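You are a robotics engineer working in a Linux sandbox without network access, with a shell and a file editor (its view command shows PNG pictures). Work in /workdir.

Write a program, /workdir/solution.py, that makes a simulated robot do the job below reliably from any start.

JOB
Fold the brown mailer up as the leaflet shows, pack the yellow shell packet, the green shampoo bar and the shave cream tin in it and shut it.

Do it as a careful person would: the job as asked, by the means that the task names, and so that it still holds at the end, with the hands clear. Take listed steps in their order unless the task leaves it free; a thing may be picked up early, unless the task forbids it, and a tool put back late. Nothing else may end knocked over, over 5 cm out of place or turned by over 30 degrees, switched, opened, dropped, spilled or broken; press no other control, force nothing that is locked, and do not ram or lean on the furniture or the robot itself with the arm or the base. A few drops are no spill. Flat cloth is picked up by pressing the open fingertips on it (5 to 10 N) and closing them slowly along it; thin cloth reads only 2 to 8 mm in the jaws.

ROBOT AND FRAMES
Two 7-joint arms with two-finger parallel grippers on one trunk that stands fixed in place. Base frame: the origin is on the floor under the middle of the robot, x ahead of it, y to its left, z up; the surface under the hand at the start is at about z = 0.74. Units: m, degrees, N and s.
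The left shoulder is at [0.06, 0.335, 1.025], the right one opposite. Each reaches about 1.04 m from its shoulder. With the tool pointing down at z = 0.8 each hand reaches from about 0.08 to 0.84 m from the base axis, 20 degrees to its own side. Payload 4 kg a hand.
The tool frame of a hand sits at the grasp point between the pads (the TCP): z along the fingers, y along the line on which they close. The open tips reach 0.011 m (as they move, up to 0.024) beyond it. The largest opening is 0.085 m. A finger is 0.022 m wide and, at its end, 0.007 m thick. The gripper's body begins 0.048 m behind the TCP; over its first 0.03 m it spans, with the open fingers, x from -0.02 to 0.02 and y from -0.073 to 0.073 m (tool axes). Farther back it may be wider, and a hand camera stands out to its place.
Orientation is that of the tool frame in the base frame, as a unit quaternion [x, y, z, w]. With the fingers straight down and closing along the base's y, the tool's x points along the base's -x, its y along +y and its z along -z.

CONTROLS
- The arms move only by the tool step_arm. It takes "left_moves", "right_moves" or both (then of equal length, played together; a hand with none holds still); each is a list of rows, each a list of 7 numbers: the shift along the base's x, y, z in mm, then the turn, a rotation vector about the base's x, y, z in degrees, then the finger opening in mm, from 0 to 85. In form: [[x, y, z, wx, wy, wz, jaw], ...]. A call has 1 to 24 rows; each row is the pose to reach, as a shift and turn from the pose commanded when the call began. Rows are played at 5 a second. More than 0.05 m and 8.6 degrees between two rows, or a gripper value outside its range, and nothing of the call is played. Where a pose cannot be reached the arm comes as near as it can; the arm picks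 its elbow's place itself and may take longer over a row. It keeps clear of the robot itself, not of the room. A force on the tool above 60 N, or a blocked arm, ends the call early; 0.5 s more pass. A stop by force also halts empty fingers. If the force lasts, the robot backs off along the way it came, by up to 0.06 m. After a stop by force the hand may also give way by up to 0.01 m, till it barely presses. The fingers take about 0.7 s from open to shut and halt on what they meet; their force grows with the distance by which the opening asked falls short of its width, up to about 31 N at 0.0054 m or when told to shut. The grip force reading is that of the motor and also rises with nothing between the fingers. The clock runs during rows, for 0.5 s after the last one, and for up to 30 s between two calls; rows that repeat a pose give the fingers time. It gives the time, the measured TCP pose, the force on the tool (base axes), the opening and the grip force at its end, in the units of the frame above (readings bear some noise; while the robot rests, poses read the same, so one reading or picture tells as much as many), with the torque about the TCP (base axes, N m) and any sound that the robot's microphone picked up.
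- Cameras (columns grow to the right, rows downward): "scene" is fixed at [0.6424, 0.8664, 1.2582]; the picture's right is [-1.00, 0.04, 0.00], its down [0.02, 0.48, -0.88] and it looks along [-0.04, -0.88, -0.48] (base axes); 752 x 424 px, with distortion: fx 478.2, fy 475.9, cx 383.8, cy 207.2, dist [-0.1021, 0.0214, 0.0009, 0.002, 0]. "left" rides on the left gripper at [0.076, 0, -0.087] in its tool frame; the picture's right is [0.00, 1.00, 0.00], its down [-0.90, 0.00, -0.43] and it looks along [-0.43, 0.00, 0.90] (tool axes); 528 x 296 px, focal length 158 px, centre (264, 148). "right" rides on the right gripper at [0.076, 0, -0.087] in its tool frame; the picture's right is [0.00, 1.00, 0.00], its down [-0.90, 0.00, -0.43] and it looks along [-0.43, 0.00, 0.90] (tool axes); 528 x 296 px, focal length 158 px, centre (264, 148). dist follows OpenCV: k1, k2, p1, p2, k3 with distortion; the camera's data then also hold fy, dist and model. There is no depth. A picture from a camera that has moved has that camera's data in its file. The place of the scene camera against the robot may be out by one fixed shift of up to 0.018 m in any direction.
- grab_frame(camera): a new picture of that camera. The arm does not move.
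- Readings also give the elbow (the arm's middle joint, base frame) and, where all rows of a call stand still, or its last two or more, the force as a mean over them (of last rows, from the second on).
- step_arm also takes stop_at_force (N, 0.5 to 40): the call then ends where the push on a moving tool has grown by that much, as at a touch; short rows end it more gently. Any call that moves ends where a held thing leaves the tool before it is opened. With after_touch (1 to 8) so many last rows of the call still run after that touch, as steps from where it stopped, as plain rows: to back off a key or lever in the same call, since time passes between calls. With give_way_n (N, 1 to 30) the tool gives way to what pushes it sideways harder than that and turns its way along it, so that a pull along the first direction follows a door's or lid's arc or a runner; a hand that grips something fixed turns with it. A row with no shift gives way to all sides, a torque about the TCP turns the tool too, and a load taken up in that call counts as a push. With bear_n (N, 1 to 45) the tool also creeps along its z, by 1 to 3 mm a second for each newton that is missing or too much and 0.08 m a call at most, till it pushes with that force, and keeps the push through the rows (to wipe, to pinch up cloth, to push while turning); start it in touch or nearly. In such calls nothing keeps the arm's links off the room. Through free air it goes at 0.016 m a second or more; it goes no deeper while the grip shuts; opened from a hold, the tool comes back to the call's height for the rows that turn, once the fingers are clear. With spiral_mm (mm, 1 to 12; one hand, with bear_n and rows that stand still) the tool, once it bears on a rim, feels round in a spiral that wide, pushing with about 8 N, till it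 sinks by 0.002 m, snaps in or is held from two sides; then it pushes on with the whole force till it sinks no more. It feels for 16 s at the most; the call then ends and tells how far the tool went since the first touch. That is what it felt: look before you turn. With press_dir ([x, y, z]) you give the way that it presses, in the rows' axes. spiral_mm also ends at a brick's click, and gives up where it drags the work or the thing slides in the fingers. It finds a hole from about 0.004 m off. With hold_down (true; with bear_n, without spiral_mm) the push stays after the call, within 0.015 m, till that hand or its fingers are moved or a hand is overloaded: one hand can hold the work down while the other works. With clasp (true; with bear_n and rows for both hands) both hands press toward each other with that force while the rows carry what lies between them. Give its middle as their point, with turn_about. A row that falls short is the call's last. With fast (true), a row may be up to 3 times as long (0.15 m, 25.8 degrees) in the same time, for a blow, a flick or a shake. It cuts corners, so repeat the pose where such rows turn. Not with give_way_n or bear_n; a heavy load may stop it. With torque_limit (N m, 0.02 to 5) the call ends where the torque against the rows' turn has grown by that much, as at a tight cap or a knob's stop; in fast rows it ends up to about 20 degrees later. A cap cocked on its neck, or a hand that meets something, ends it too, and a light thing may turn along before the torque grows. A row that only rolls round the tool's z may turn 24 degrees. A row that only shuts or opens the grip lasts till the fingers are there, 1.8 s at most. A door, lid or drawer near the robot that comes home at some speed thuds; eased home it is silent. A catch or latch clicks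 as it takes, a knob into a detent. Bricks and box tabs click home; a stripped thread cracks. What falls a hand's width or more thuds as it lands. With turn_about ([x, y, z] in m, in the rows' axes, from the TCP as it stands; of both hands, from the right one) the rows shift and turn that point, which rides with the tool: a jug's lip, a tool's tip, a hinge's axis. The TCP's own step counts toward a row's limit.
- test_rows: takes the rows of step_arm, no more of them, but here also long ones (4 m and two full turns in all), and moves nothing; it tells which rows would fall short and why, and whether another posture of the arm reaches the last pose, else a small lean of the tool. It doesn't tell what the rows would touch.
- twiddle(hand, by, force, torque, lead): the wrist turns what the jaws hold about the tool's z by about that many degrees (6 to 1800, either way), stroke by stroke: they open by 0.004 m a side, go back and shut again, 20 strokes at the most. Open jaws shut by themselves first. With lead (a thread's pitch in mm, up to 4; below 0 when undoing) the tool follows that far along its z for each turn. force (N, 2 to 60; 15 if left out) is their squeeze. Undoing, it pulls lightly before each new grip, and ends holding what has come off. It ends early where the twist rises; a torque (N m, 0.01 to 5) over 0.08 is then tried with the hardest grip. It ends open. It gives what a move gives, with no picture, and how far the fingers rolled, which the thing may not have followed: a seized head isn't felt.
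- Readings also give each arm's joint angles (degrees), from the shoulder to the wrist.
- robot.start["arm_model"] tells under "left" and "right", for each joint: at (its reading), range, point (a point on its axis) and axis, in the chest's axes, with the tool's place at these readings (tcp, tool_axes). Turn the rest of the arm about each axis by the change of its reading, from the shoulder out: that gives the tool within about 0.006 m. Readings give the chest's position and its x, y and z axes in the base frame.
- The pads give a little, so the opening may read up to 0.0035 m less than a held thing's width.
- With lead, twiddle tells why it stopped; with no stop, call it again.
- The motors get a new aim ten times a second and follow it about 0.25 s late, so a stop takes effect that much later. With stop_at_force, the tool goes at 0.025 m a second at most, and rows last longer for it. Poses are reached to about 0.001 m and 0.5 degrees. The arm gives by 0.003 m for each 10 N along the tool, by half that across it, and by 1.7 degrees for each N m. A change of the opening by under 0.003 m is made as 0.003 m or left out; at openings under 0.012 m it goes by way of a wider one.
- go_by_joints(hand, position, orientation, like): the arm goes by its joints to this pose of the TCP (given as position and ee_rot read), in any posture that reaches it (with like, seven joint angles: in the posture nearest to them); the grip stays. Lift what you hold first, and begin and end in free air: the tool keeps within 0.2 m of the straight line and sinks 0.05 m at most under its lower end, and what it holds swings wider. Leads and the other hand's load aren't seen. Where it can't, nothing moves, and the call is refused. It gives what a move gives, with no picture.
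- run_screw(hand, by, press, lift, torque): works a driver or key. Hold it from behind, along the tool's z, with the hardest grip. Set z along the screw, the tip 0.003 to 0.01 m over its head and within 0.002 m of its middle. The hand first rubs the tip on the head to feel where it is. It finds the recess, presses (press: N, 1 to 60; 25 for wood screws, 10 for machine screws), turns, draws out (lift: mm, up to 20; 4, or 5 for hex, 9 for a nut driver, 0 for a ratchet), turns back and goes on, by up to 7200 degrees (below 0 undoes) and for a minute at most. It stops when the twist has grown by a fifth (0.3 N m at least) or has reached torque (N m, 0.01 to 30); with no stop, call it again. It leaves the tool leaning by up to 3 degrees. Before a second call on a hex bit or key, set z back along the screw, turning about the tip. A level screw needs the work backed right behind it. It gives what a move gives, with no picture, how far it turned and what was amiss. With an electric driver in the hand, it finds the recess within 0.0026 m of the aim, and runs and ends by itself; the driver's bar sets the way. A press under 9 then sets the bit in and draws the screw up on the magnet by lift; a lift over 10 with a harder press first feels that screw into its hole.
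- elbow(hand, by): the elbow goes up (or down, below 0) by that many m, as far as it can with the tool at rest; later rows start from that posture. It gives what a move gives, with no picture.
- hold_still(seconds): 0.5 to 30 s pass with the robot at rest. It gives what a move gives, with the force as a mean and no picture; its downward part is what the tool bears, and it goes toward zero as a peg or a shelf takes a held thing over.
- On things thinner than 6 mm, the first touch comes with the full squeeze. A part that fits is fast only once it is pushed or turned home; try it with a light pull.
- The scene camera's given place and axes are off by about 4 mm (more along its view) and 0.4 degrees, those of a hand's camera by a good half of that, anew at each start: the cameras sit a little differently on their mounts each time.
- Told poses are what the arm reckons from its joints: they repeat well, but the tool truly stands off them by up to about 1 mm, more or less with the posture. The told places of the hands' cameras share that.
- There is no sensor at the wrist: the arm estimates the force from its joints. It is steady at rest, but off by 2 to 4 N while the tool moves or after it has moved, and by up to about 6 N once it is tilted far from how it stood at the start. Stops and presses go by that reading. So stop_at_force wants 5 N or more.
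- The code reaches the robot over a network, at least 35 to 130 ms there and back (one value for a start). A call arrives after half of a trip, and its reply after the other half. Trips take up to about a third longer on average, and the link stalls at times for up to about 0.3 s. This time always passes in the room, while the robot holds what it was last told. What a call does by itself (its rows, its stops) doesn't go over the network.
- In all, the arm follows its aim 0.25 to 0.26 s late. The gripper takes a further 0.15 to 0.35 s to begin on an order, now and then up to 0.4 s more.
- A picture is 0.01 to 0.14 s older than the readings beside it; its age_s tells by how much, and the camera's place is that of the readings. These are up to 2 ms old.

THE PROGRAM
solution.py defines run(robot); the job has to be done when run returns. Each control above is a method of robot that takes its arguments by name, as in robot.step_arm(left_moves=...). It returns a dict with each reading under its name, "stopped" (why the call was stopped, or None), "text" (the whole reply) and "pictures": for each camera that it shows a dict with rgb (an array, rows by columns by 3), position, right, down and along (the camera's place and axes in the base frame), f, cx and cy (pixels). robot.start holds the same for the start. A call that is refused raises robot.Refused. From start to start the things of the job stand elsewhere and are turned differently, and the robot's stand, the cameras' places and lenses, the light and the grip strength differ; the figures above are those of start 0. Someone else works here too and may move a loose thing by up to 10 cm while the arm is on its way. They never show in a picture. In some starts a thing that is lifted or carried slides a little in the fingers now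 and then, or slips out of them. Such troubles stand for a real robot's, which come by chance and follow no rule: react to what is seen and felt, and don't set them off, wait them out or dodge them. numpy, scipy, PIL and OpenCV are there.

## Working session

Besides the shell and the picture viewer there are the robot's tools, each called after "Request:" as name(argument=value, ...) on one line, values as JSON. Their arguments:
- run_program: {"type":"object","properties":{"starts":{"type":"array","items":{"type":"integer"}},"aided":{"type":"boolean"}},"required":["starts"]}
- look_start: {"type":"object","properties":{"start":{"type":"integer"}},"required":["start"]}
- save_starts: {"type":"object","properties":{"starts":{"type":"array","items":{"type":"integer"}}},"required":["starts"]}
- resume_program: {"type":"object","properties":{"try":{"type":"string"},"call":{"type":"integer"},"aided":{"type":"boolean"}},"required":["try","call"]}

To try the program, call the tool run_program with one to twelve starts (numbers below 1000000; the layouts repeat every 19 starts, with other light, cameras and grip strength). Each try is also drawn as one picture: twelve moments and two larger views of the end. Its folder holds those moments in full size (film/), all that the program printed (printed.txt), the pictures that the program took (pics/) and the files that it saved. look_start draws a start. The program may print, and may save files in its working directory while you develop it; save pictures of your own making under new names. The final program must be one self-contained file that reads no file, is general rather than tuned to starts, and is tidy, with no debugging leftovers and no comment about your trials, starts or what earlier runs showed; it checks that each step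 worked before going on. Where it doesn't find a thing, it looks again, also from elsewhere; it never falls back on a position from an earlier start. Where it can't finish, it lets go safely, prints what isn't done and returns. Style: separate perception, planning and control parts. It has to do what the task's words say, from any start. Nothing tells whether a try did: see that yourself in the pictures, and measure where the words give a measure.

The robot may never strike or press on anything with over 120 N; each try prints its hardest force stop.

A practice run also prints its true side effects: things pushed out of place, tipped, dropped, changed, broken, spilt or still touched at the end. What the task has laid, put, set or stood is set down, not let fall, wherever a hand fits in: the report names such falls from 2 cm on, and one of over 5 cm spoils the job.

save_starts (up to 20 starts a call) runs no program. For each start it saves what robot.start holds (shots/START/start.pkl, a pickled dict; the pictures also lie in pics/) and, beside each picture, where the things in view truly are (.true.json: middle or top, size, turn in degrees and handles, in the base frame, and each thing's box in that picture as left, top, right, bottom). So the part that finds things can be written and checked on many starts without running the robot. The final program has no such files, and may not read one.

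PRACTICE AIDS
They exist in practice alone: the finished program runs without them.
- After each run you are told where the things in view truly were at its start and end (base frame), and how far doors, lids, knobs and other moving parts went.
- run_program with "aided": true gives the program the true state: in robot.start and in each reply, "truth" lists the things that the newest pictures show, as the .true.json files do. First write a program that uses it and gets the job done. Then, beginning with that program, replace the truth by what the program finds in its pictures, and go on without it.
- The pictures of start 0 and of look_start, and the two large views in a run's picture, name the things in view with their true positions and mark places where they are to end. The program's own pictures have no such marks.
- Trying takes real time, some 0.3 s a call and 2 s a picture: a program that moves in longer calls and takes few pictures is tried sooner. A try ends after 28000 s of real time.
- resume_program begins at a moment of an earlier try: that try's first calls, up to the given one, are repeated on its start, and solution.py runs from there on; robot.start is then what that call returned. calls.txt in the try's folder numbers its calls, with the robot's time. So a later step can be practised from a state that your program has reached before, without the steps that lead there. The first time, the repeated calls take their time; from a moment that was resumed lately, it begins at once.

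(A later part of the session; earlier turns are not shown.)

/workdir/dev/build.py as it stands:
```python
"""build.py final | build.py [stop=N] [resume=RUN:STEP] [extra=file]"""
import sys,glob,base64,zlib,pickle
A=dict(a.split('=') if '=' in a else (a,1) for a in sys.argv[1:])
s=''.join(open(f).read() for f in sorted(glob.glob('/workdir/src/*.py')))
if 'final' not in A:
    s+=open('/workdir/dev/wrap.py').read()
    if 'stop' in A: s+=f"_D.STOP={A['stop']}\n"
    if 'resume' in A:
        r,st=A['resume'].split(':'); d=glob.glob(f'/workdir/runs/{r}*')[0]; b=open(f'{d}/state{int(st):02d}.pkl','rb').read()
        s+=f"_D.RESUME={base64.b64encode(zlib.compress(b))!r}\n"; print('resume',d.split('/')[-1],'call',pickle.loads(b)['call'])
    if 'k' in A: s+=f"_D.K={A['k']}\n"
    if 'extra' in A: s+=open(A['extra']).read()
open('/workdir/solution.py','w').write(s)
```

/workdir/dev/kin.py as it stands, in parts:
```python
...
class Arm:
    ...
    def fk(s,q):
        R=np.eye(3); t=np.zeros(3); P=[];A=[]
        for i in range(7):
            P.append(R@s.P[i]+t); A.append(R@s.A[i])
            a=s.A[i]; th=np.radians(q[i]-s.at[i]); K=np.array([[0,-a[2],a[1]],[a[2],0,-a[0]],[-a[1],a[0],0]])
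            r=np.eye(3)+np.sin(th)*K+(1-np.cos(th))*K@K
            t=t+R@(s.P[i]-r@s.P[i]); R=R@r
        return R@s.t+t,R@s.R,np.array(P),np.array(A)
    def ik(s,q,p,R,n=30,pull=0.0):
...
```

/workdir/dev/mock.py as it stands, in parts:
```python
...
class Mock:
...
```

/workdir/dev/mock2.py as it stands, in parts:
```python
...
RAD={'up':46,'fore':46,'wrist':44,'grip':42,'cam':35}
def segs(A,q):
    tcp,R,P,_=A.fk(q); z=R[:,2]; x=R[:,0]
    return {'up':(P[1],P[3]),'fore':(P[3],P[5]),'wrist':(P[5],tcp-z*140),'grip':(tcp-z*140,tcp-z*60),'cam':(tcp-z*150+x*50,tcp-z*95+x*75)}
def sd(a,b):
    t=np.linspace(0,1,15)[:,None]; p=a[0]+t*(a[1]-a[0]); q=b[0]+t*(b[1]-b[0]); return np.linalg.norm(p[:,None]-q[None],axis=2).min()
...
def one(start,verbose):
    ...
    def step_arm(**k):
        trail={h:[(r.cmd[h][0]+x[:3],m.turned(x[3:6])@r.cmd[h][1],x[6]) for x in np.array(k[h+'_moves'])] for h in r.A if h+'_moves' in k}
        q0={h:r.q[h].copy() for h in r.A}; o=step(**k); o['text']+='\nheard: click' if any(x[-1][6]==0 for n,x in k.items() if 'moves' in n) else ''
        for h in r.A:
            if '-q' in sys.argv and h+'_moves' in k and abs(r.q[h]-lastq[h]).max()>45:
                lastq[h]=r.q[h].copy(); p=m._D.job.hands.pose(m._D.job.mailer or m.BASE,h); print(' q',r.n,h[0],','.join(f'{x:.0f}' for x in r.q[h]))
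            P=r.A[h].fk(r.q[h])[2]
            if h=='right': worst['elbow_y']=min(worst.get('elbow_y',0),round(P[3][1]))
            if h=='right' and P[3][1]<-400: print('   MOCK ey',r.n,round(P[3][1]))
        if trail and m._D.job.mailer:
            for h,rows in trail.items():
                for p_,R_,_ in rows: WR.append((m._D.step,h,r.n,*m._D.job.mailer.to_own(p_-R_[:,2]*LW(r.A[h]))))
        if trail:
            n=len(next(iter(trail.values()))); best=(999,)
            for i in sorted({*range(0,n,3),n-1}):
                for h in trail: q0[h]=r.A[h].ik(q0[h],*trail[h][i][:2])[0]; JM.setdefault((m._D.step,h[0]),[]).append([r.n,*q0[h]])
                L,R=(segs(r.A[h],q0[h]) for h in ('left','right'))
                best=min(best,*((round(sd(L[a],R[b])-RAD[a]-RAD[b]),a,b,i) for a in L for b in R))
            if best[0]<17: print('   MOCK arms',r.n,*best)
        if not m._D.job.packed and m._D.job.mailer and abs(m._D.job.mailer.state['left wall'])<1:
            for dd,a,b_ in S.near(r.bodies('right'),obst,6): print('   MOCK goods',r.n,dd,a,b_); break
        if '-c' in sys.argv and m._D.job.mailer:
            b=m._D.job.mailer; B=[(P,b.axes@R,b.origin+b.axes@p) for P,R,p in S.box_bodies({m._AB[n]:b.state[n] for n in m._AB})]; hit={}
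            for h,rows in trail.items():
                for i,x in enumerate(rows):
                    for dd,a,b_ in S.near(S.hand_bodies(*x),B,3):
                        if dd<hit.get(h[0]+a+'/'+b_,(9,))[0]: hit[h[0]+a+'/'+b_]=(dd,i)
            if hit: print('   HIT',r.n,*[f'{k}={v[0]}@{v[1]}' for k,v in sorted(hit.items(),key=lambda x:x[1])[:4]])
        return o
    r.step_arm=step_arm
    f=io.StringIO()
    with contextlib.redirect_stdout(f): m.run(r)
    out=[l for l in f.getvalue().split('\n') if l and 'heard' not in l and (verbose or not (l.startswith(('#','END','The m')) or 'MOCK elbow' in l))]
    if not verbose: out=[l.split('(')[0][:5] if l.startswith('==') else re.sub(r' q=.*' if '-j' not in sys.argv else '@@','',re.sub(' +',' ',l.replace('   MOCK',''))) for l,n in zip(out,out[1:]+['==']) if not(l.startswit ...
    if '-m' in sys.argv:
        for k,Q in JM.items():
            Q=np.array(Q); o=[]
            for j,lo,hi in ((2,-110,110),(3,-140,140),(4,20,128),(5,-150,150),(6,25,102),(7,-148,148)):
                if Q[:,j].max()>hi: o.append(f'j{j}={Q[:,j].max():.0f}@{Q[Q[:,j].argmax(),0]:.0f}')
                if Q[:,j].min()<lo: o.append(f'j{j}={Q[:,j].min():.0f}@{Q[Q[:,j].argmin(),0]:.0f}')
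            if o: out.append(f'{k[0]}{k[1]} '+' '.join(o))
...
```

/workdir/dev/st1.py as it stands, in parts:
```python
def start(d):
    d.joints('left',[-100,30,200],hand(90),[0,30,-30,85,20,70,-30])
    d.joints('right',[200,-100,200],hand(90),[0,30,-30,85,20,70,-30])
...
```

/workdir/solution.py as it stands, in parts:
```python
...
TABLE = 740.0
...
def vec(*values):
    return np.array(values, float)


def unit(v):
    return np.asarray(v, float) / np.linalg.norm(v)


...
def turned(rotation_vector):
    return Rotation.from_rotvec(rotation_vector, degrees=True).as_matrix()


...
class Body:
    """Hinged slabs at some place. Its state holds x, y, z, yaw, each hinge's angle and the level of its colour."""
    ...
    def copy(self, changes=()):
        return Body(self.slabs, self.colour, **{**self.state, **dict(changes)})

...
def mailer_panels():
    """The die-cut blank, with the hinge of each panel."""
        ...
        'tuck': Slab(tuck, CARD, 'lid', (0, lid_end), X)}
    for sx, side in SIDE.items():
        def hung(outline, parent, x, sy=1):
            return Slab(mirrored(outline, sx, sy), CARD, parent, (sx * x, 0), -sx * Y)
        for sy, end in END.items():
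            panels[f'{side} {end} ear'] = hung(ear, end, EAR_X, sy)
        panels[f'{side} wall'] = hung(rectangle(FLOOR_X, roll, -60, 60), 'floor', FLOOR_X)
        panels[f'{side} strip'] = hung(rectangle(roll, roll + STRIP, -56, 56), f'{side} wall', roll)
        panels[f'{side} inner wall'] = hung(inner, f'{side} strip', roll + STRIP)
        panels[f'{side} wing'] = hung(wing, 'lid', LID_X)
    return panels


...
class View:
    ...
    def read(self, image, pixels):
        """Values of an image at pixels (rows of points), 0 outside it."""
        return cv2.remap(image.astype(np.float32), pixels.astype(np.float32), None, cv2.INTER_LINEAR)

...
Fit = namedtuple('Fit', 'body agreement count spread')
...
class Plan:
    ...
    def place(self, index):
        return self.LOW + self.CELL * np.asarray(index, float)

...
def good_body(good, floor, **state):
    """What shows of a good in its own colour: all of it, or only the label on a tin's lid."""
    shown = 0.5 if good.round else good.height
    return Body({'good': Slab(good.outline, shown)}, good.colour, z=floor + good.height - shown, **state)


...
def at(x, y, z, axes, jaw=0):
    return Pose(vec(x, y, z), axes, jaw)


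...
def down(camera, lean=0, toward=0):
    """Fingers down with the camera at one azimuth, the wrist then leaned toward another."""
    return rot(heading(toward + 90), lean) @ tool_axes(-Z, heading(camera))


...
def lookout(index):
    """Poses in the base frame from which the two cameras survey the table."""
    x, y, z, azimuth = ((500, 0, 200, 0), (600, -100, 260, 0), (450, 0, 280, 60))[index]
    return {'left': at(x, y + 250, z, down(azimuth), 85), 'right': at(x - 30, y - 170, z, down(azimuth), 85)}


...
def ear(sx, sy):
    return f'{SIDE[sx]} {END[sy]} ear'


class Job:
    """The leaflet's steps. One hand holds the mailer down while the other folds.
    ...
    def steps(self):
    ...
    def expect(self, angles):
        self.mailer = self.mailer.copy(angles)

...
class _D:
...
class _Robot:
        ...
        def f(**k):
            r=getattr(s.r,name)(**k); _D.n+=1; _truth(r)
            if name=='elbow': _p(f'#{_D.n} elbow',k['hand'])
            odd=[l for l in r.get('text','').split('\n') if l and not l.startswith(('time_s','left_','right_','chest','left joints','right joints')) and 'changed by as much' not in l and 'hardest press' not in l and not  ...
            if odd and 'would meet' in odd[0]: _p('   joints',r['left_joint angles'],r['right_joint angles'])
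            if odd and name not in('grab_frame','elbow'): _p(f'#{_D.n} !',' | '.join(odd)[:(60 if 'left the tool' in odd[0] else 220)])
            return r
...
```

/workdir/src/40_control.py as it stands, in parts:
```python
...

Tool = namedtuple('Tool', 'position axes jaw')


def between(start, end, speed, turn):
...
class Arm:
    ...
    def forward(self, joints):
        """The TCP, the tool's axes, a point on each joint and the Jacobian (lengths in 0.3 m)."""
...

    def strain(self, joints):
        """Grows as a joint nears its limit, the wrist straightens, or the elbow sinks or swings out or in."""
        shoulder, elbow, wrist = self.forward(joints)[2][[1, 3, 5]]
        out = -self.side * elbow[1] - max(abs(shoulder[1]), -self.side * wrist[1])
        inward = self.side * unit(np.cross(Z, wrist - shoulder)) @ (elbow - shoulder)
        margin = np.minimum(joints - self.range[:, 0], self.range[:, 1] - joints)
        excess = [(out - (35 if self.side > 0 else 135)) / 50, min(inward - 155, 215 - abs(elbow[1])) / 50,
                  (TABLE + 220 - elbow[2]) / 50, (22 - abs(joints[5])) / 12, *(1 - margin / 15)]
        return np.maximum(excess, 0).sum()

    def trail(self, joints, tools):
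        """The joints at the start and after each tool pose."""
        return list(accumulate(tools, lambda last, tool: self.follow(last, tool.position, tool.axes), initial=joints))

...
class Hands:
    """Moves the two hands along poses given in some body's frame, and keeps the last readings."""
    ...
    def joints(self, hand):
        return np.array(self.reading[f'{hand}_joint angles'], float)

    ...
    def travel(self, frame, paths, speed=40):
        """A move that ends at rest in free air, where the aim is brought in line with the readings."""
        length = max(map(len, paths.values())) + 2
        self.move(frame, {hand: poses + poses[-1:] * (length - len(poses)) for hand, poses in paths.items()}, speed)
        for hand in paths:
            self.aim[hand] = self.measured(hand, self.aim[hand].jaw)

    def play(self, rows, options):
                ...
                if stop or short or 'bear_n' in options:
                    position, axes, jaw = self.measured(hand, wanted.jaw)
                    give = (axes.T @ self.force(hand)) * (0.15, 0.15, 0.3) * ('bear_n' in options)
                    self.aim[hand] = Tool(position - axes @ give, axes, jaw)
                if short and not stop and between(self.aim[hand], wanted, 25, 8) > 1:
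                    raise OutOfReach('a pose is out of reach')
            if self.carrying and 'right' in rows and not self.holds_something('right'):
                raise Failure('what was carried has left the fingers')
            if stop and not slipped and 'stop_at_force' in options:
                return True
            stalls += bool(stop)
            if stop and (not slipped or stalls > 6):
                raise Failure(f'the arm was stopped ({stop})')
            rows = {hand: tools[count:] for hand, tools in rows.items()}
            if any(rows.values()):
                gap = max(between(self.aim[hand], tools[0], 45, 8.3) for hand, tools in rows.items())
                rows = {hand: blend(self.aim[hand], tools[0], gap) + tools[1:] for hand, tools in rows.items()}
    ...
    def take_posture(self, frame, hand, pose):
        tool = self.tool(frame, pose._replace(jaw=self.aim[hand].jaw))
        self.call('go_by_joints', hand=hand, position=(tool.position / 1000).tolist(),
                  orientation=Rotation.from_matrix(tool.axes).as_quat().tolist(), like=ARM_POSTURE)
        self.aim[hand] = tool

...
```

View /workdir/tmp/a.png

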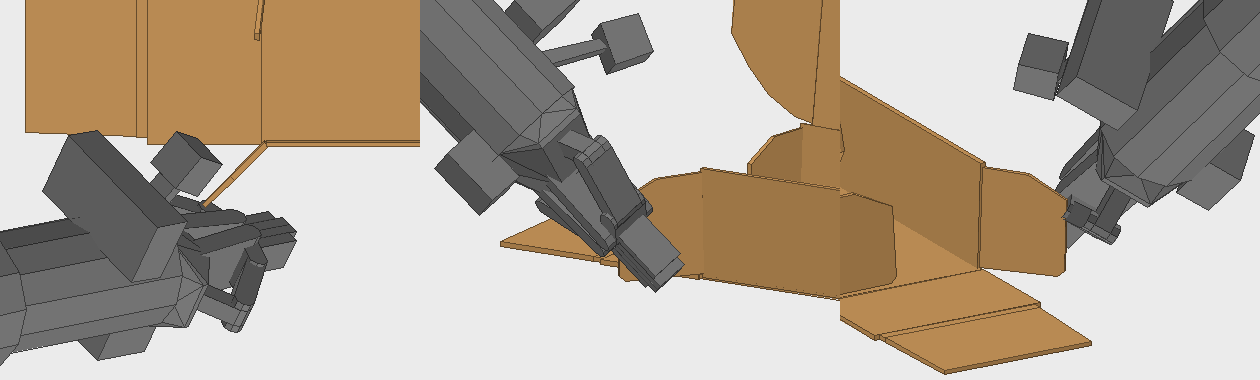

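```bash
cd /workdir
cat > dev/sweep.py <<'EOF'
"""sweep.py x,y,yaw ... [-s first:last] : dry run with the box pinned at a place; worst margins per step"""
import sys,importlib.util,io,contextlib,numpy as np
sys.path.insert(0,'/workdir/dev'); ARG=sys.argv[1:]; sys.argv=sys.argv[:1]
import mock as M, shape as S
from mock2 import segs,sd,RAD
first,last=map(int,ARG[ARG.index('-s')+1].split(':')) if '-s' in ARG else (2,16)
def one(place):
    sp=importlib.util.spec_from_file_location('sol','/workdir/solution.py'); m=importlib.util.module_from_spec(sp); sp.loader.exec_module(m)
    m._D.MOCK=1; r=M.Mock(12); r.things=[]; r.start['truth']=[]
    board=m.Body({'board':m.BOARD},'x',x=560,y=-230,yaw=84)
    m.find_good=lambda g,*a,**k:m.good_body(g,748,x=560,y=-230,yaw=84); m.fit_good=lambda *a,**k:None; m.Hands.holds_something=lambda *a:True
    m.track_mailer=lambda b,v,e,*a,**k:m.Fit(b,1,99,{}); m.Job.view=lambda *a:None; m.Hands.wait=lambda s,t:None; m.Job.off_place=lambda s:None
    td=m.Hands.touch_down
    def touch(s,frame,hand,depth): td(s,frame,hand,min(depth,8)); return True
    m.Hands.touch_down=touch; mv=m.Hands.move
    def mv2(s,f,p,*a,**k):
        if k.get('stop_at_force') in (8,15): k.pop('stop_at_force')
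        if k.get('stop_at_force')==6 and s.carrying: return True
        return mv(s,f,p,*a,**k)
    m.Hands.move=mv2; job=m.Job(r); m._D.job=job; job.board=board; job.table_edge=300
    job.mailer=m.Body(m.mailer_panels(),'card',x=place[0],y=place[1],yaw=place[2]); W={}; st=[0]; step=r.step_arm; EL={}
    def note(k,v,sg):
        w=W.setdefault(st[0],{})
        if k not in w or sg*v>sg*w[k][0]: w[k]=(v,r.n)
    def step_arm(**k):
        trail={h:[(r.cmd[h][0]+x[:3],m.turned(x[3:6])@r.cmd[h][1]) for x in np.array(k[h+'_moves'])] for h in r.A if h+'_moves' in k}
        q={h:r.q[h].copy() for h in r.A}; o=step(**k); o['text']+='\nheard: click'
        n=len(next(iter(trail.values())))
        for i in sorted({*range(0,n,2),n-1}):
            for h in trail:
                q[h],e,a=r.A[h].ik(q[h],*trail[h][i]); P=r.A[h].fk(q[h])[2]; c=h[0]; note(c+'short',e,1)
                note(c+'4',q[h][3],1); note(c+'7',abs(q[h][6]),1); note(c+'6',abs(q[h][5]),1); note(c+'5',abs(q[h][4]),1); note(c+'flip',q[h][5],-1)
                note(c+'mast',min(np.hypot(p[0]+30,p[1]) for p in np.linspace(P[3],P[5],4)),-1)
                if h=='right': note('ey',P[3][1],-1)
            L,R=(segs(r.A[h],q[h]) for h in ('left','right')); note('arms',min(sd(L[a],R[b])-RAD[a]-RAD[b] for a in L for b in R),-1)
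        return o
    r.step_arm=step_arm; f=io.StringIO(); steps=job.steps()
    if first>4: job.expect({'front':88,'back':88,'lid':-6,**{m.ear(a,b):-44 if first==5 else 86 for a in(1,-1) for b in(1,-1)}})
    if first>9: job.expect({f'{s} {p}':90 for s in('left','right') for p in('wall','strip','inner wall')})
    if first>13: job.expect({'tuck':67})
    with contextlib.redirect_stdout(f):
        for h,p in m.lookout(0).items(): job.hands.take_posture(m.BASE,h,p)
        job.travel(left=[m.at(-240,20,110,m.down(0),85)],right=[m.at(240,0,110,m.down(90),85),m.at(240,0,110,m.down(180),85)])
        for i in range(first,last+1):
            st[0]=i; n0=f.getvalue().count('MOCK elbow')
            try: steps[i][1]()
            except m.Failure as e: W.setdefault(i,{})['FAIL']=(0,r.n)
            EL[i]=f.getvalue().count('MOCK elbow')-n0
    lim={'4':(135,1),'7':(158,1),'6':(110,1),'5':(160,1),'short':(2,1),'mast':(135,-1),'flip':(-12,-1)}; o=[]
    for i,w in W.items():
        t=[]
        for k,(v,n) in w.items():
            l,sg={'ey':(-385,-1),'arms':(25,-1),'FAIL':(-1,1)}.get(k) or lim[k[1:]]
            if sg*v>sg*l and i: t.append(f'{k}={v:.0f}'+(f'@{n}' if '-n' in ARG else ''))
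        if t: o.append(f'[{i}] '+' '.join(t))
    print(place,'e',sum(EL.values()),*o,flush=True)
for a in ARG:
    if ',' in a: one(tuple(map(int,a.split(','))))
EOF
sed -i "s/^import pickle; pickle.dump(WR.*//" dev/mock2.py
cat > dev/sw.sh <<'EOF'
cd /workdir; export OMP_NUM_THREADS=1 OPENBLAS_NUM_THREADS=1; python3 dev/build.py
o="$1"; shift; printf '%s\n' "$@" | xargs -P2 -I{} python3 dev/sweep.py {} $o | sort -t, -k2,2n -k1,1
EOF
python3 - <<'EOF'
p='/workdir/src/40_control.py'; s=open(p).read()
a=s.index('    def strain('); b=s.index('    def trail(')
s=s[:a]+'''    def strain(self, joints):
        """Grows as a joint nears its limit, the wrist straightens, or the elbow sinks or swings out or in."""
        shoulder, elbow, wrist = self.forward(joints)[2][[1, 3, 5]]
        out = -self.side * elbow[1] - max(abs(shoulder[1]), -self.side * wrist[1])
        inward = self.side * unit(np.cross(Z, wrist - shoulder)) @ (elbow - shoulder)
        margin = np.minimum(joints - self.range[:, 0], self.range[:, 1] - joints)
        excess = [(out - 20) / 25 if self.side > 0 else (out - 135) / 50, min(inward - 155, 215 - abs(elbow[1])) / 50,
                  (175 - np.linalg.norm(elbow[:2] - MAST)) / 50, (TABLE + 220 - elbow[2]) / 50,
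                  (22 - abs(joints[5])) / 12, *(1 - margin / 15)]
        return np.maximum(excess, 0).sum()

'''+s[b:]
s=s.replace("Tool = namedtuple('Tool', 'position axes jaw')\n","Tool = namedtuple('Tool', 'position axes jaw')\nMAST = vec(-30, 0)\n")
open(p,'w').write(s)
EOF
time bash dev/sw.sh "-s 2:9" 488,160,-90 488,160,-98 475,200,-90 470,230,-90 470,230,-97 455,260,-90 490,260,-90 444,280,-90
```

```text
(488, 160, -90) e 13 [2] rflip=-14 rmast=5 arms=18 [4] l7=168 [5] r7=163
(488, 160, -98) e 12 [2] r7=170 rmast=47 arms=18 [3] lshort=6 l6=115 l5=173 [4] lshort=3 l6=115 [5] r4=137 r7=173 [8] r7=169 r5=165 rflip=-74
(475, 200, -90) e 10 [2] r7=173 rmast=32 arms=18 [4] l7=162 [5] r7=165
(470, 230, -90) e 10 [2] r7=165 rmast=55 arms=18 [4] l7=162 [5] r7=163
(470, 230, -97) e 10 [2] rmast=84 arms=18 [3] lshort=4 l6=115 [4] l6=115 [5] r7=171 [8] r7=171 r5=165 rflip=-76
(455, 260, -90) e 9 [2] rmast=71 arms=18 [5] r7=163 [8] rflip=-82 [9] l4=136 lflip=-14
(490, 260, -90) e 18 [2] rmast=94 arms=18 [3] lshort=156 l6=115 l5=173 [4] lshort=297 l6=115 l5=173 [5] r7=160 [6] lshort=307 l6=115 l5=173 [7] lshort=265 l6=115 l5=173 [8] lshort=247 l6=115 l5=173 [9] lshort=256 l6=115 l5=173
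(444, 280, -90) e 9 [2] rmast=79 arms=18 [5] r7=163 [8] r7=159 rflip=-82 [9] l4=138 lflip=-16
real	0m56.551s
user	1m38.754s
sys	0m0.487s
```

```bash
cd /workdir; ls; wc -l src/*.py; ls runs | tail -20
```

```text
dev
pics
runs
shots
solution.py
src
start0
tmp
  199 src/10_geometry.py
  366 src/20_perception.py
  464 src/30_planning.py
  265 src/40_control.py
  555 src/50_job.py
 1849 total
041_start12
041_start3
041_start7
042_start12
043_start1
043_start10
043_start3
043_start7
044_start1
044_start10
044_start12
044_start18
044_start3
044_start7
045_start0
045_start10
045_start12
045_start16
045_start18
045_start3
```

```bash
cd /workdir; cat src/10_geometry.py
```

```text
"""Fold the brown mailer, pack the three goods in it and shut it.

Lengths are in mm and angles in degrees. The mailer's own frame has its origin on the table under
the middle of the floor panel, x toward the right side wall, y toward the lid and z up.

Parts: geometry and models, perception, planning, control, and the job that ties them together.
"""
from collections import namedtuple
from contextlib import suppress
from functools import partial
from itertools import accumulate
import re

import cv2
import numpy as np
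from scipy.spatial.transform import Rotation

# ======================================================================================
# Geometry and models
# ======================================================================================

X, Y, Z = np.eye(3)
TABLE = 740.0
SIDE = {-1: 'left', 1: 'right'}
END = {-1: 'front', 1: 'back'}


def vec(*values):
    return np.array(values, float)


def unit(v):
    return np.asarray(v, float) / np.linalg.norm(v)


def cos_sin(angle):
    return np.cos(np.radians(angle)), np.sin(np.radians(angle))


def heading(azimuth):
    return vec(*cos_sin(azimuth), 0)


def azimuth_of(v):
    return np.degrees(np.arctan2(v[1], v[0]))


def wrap(angle, period=360.0):
    return (angle + period / 2) % period - period / 2


def rot(axis, angle):
    x, y, z = unit(axis)
    c, s = cos_sin(angle)
    k = np.array([[0, -z, y], [z, 0, -x], [-y, x, 0]])
    return np.eye(3) + s * k + (1 - c) * k @ k


def turn_between(start, end):
    """Rotation vector in degrees that takes the axes start to the axes end."""
    return Rotation.from_matrix(end @ start.T).as_rotvec(degrees=True)


def turned(rotation_vector):
    return Rotation.from_rotvec(rotation_vector, degrees=True).as_matrix()


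def rectangle(x0, x1, y0, y1):
    return [(x0, y0), (x1, y0), (x1, y1), (x0, y1)]


def round_outline(radius, corners=20):
    return [radius * vec(*cos_sin(a)) for a in np.arange(corners) * 360 / corners]


def rim_points(outline, spacing):
    """Points along a counter-clockwise outline, and the outline's direction at each."""
    points, directions = [], []
    for a, b in zip(outline, np.roll(outline, -1, 0)):
        count = max(1, round(np.linalg.norm(b - a) / spacing))
        points += [a + (b - a) * (i + 0.5) / count for i in range(count)]
        directions += [unit(b - a)] * count
    return np.array(points), np.array(directions)


class Slab:
    """A flat piece of some thickness, which may hang on a hinge of its parent piece."""

    def __init__(self, outline, thickness, parent=None, hinge=(0, 0), axis=X):
        outline = np.array(outline, float)
        if cv2.contourArea(outline.astype(np.float32), True) < 0:
            outline = outline[::-1]
        self.outline, self.thickness = outline, thickness
        self.parent, self.hinge, self.axis = parent, vec(*hinge, thickness / 2), axis
        heights = (0, thickness)
        self.corners = np.array([(x, y, z) for z in heights for x, y in outline])
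        points, directions = rim_points(outline, 5.0)
        self.samples = np.array([(x, y, z) for z in heights for x, y in points])
        self.along = np.array([(x, y, 0) for _ in heights for x, y in directions])
        self.outward = np.cross(self.along, Z)


class Body:
    """Hinged slabs at some place. Its state holds x, y, z, yaw, each hinge's angle and the level of its colour."""

    def __init__(self, slabs, colour, **state):
        self.slabs, self.colour = slabs, colour
        self.state = dict.fromkeys(['x', 'y', 'yaw', *slabs], 0.0)
        self.state.update({'z': TABLE, 'level': 1.0, **state})

    @property
    def origin(self):
        return vec(self.state['x'], self.state['y'], self.state['z'])

    @property
    def axes(self):
        return rot(Z, self.state['yaw'])

    def copy(self, changes=()):
        return Body(self.slabs, self.colour, **{**self.state, **dict(changes)})

    def to_base(self, points):
        return np.asarray(points, float) @ self.axes.T + self.origin

    def to_own(self, points):
        return (np.asarray(points, float) - self.origin) @ self.axes

    def frames(self):
        """Each slab's axes and origin in the base frame."""
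        frames = {None: (self.axes, self.origin)}
        for name, slab in self.slabs.items():
            axes, origin = frames[slab.parent]
            if self.state[name]:
                fold = rot(slab.axis, self.state[name])
                axes, origin = axes @ fold, origin + axes @ (slab.hinge - fold @ slab.hinge)
            frames[name] = (axes, origin)
        return frames

    def corners(self):
        frames = self.frames()
        return [slab.corners @ frames[name][0].T + frames[name][1] for name, slab in self.slabs.items()]


CARD = 3.0
FLOOR_X, FLOOR_Y = 98.3, 59.0
WALL = 71.0
EAR_X = 95.0
STRIP = 7.0
CHAIN_END = 245.5
LID, LID_X = 114.6, 87.0
TUCK_X = 83.0


def mailer_panels():
    """The die-cut blank, with the hinge of each panel."""
    def mirrored(points, sx, sy=1):
        return [(sx * x, sy * y) for x, y in points]

    def symmetric(points):
        return points + mirrored(points, -1)[::-1]

    top, roll, lid_end = FLOOR_Y + WALL, FLOOR_X + WALL, FLOOR_Y + WALL + LID
    front = symmetric([(EAR_X, -FLOOR_Y), (EAR_X, -top), (10, -top), (7, 7 - top), (2, 10 - top)])
    tuck = symmetric([(TUCK_X, lid_end), (TUCK_X, 290), (77, 304), (64, 309)])
    ear = [(EAR_X, 61.5), (146, 61.5), (150, 65), (150, 112), (125, 126), (EAR_X, 127.5)]
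    inner = [(roll + STRIP, -55.5), (CHAIN_END, -53), (CHAIN_END, -43), (248, -41), (248, -21), (CHAIN_END, -19)]
    inner += mirrored(inner, 1, -1)[::-1]
    wing = [(LID_X, 131), (100, 134), (120, 145), (135, 160), (150, 180), (150, 216), (LID_X, 238)]
    panels = {
        'floor': Slab(rectangle(-FLOOR_X, FLOOR_X, -FLOOR_Y, FLOOR_Y), CARD),
        'front': Slab(front, CARD, 'floor', (0, -FLOOR_Y), -X),
        'back': Slab(rectangle(-EAR_X, EAR_X, FLOOR_Y, top), CARD, 'floor', (0, FLOOR_Y), X),
        'lid': Slab(rectangle(-LID_X, LID_X, top, lid_end), CARD, 'back', (0, top), X),
        'tuck': Slab(tuck, CARD, 'lid', (0, lid_end), X)}
    for sx, side in SIDE.items():
        def hung(outline, parent, x, sy=1):
            return Slab(mirrored(outline, sx, sy), CARD, parent, (sx * x, 0), -sx * Y)
        for sy, end in END.items():
            panels[f'{side} {end} ear'] = hung(ear, end, EAR_X, sy)
        panels[f'{side} wall'] = hung(rectangle(FLOOR_X, roll, -60, 60), 'floor', FLOOR_X)
        panels[f'{side} strip'] = hung(rectangle(roll, roll + STRIP, -56, 56), f'{side} wall', roll)
        panels[f'{side} inner wall'] = hung(inner, f'{side} strip', roll + STRIP)
        panels[f'{side} wing'] = hung(wing, 'lid', LID_X)
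    return panels


Good = namedtuple('Good', 'name colour outline width height round')
GOODS = (Good('yellow shell packet', 'yellow', rectangle(-50, 50, -26, 26), 52, 17, False),
         Good('green shampoo bar', 'green', rectangle(-37.5, 37.5, -22.5, 22.5), 45, 16, False),
         Good('shave cream tin', 'white', round_outline(27), 54, 16, True))
BOARD = Slab(rectangle(-70, 70, -125, 125), 8.0)

PAD_HALF, PAD, FINGER = 11.0, 7.0, 14.5


def tip_beyond_tcp(jaw):
    """How far the fingertips stand beyond the TCP; they swing on 57.5 mm links."""
    return np.sqrt(57.5 ** 2 - (jaw / 2 - 5.7) ** 2) - 33.0
```

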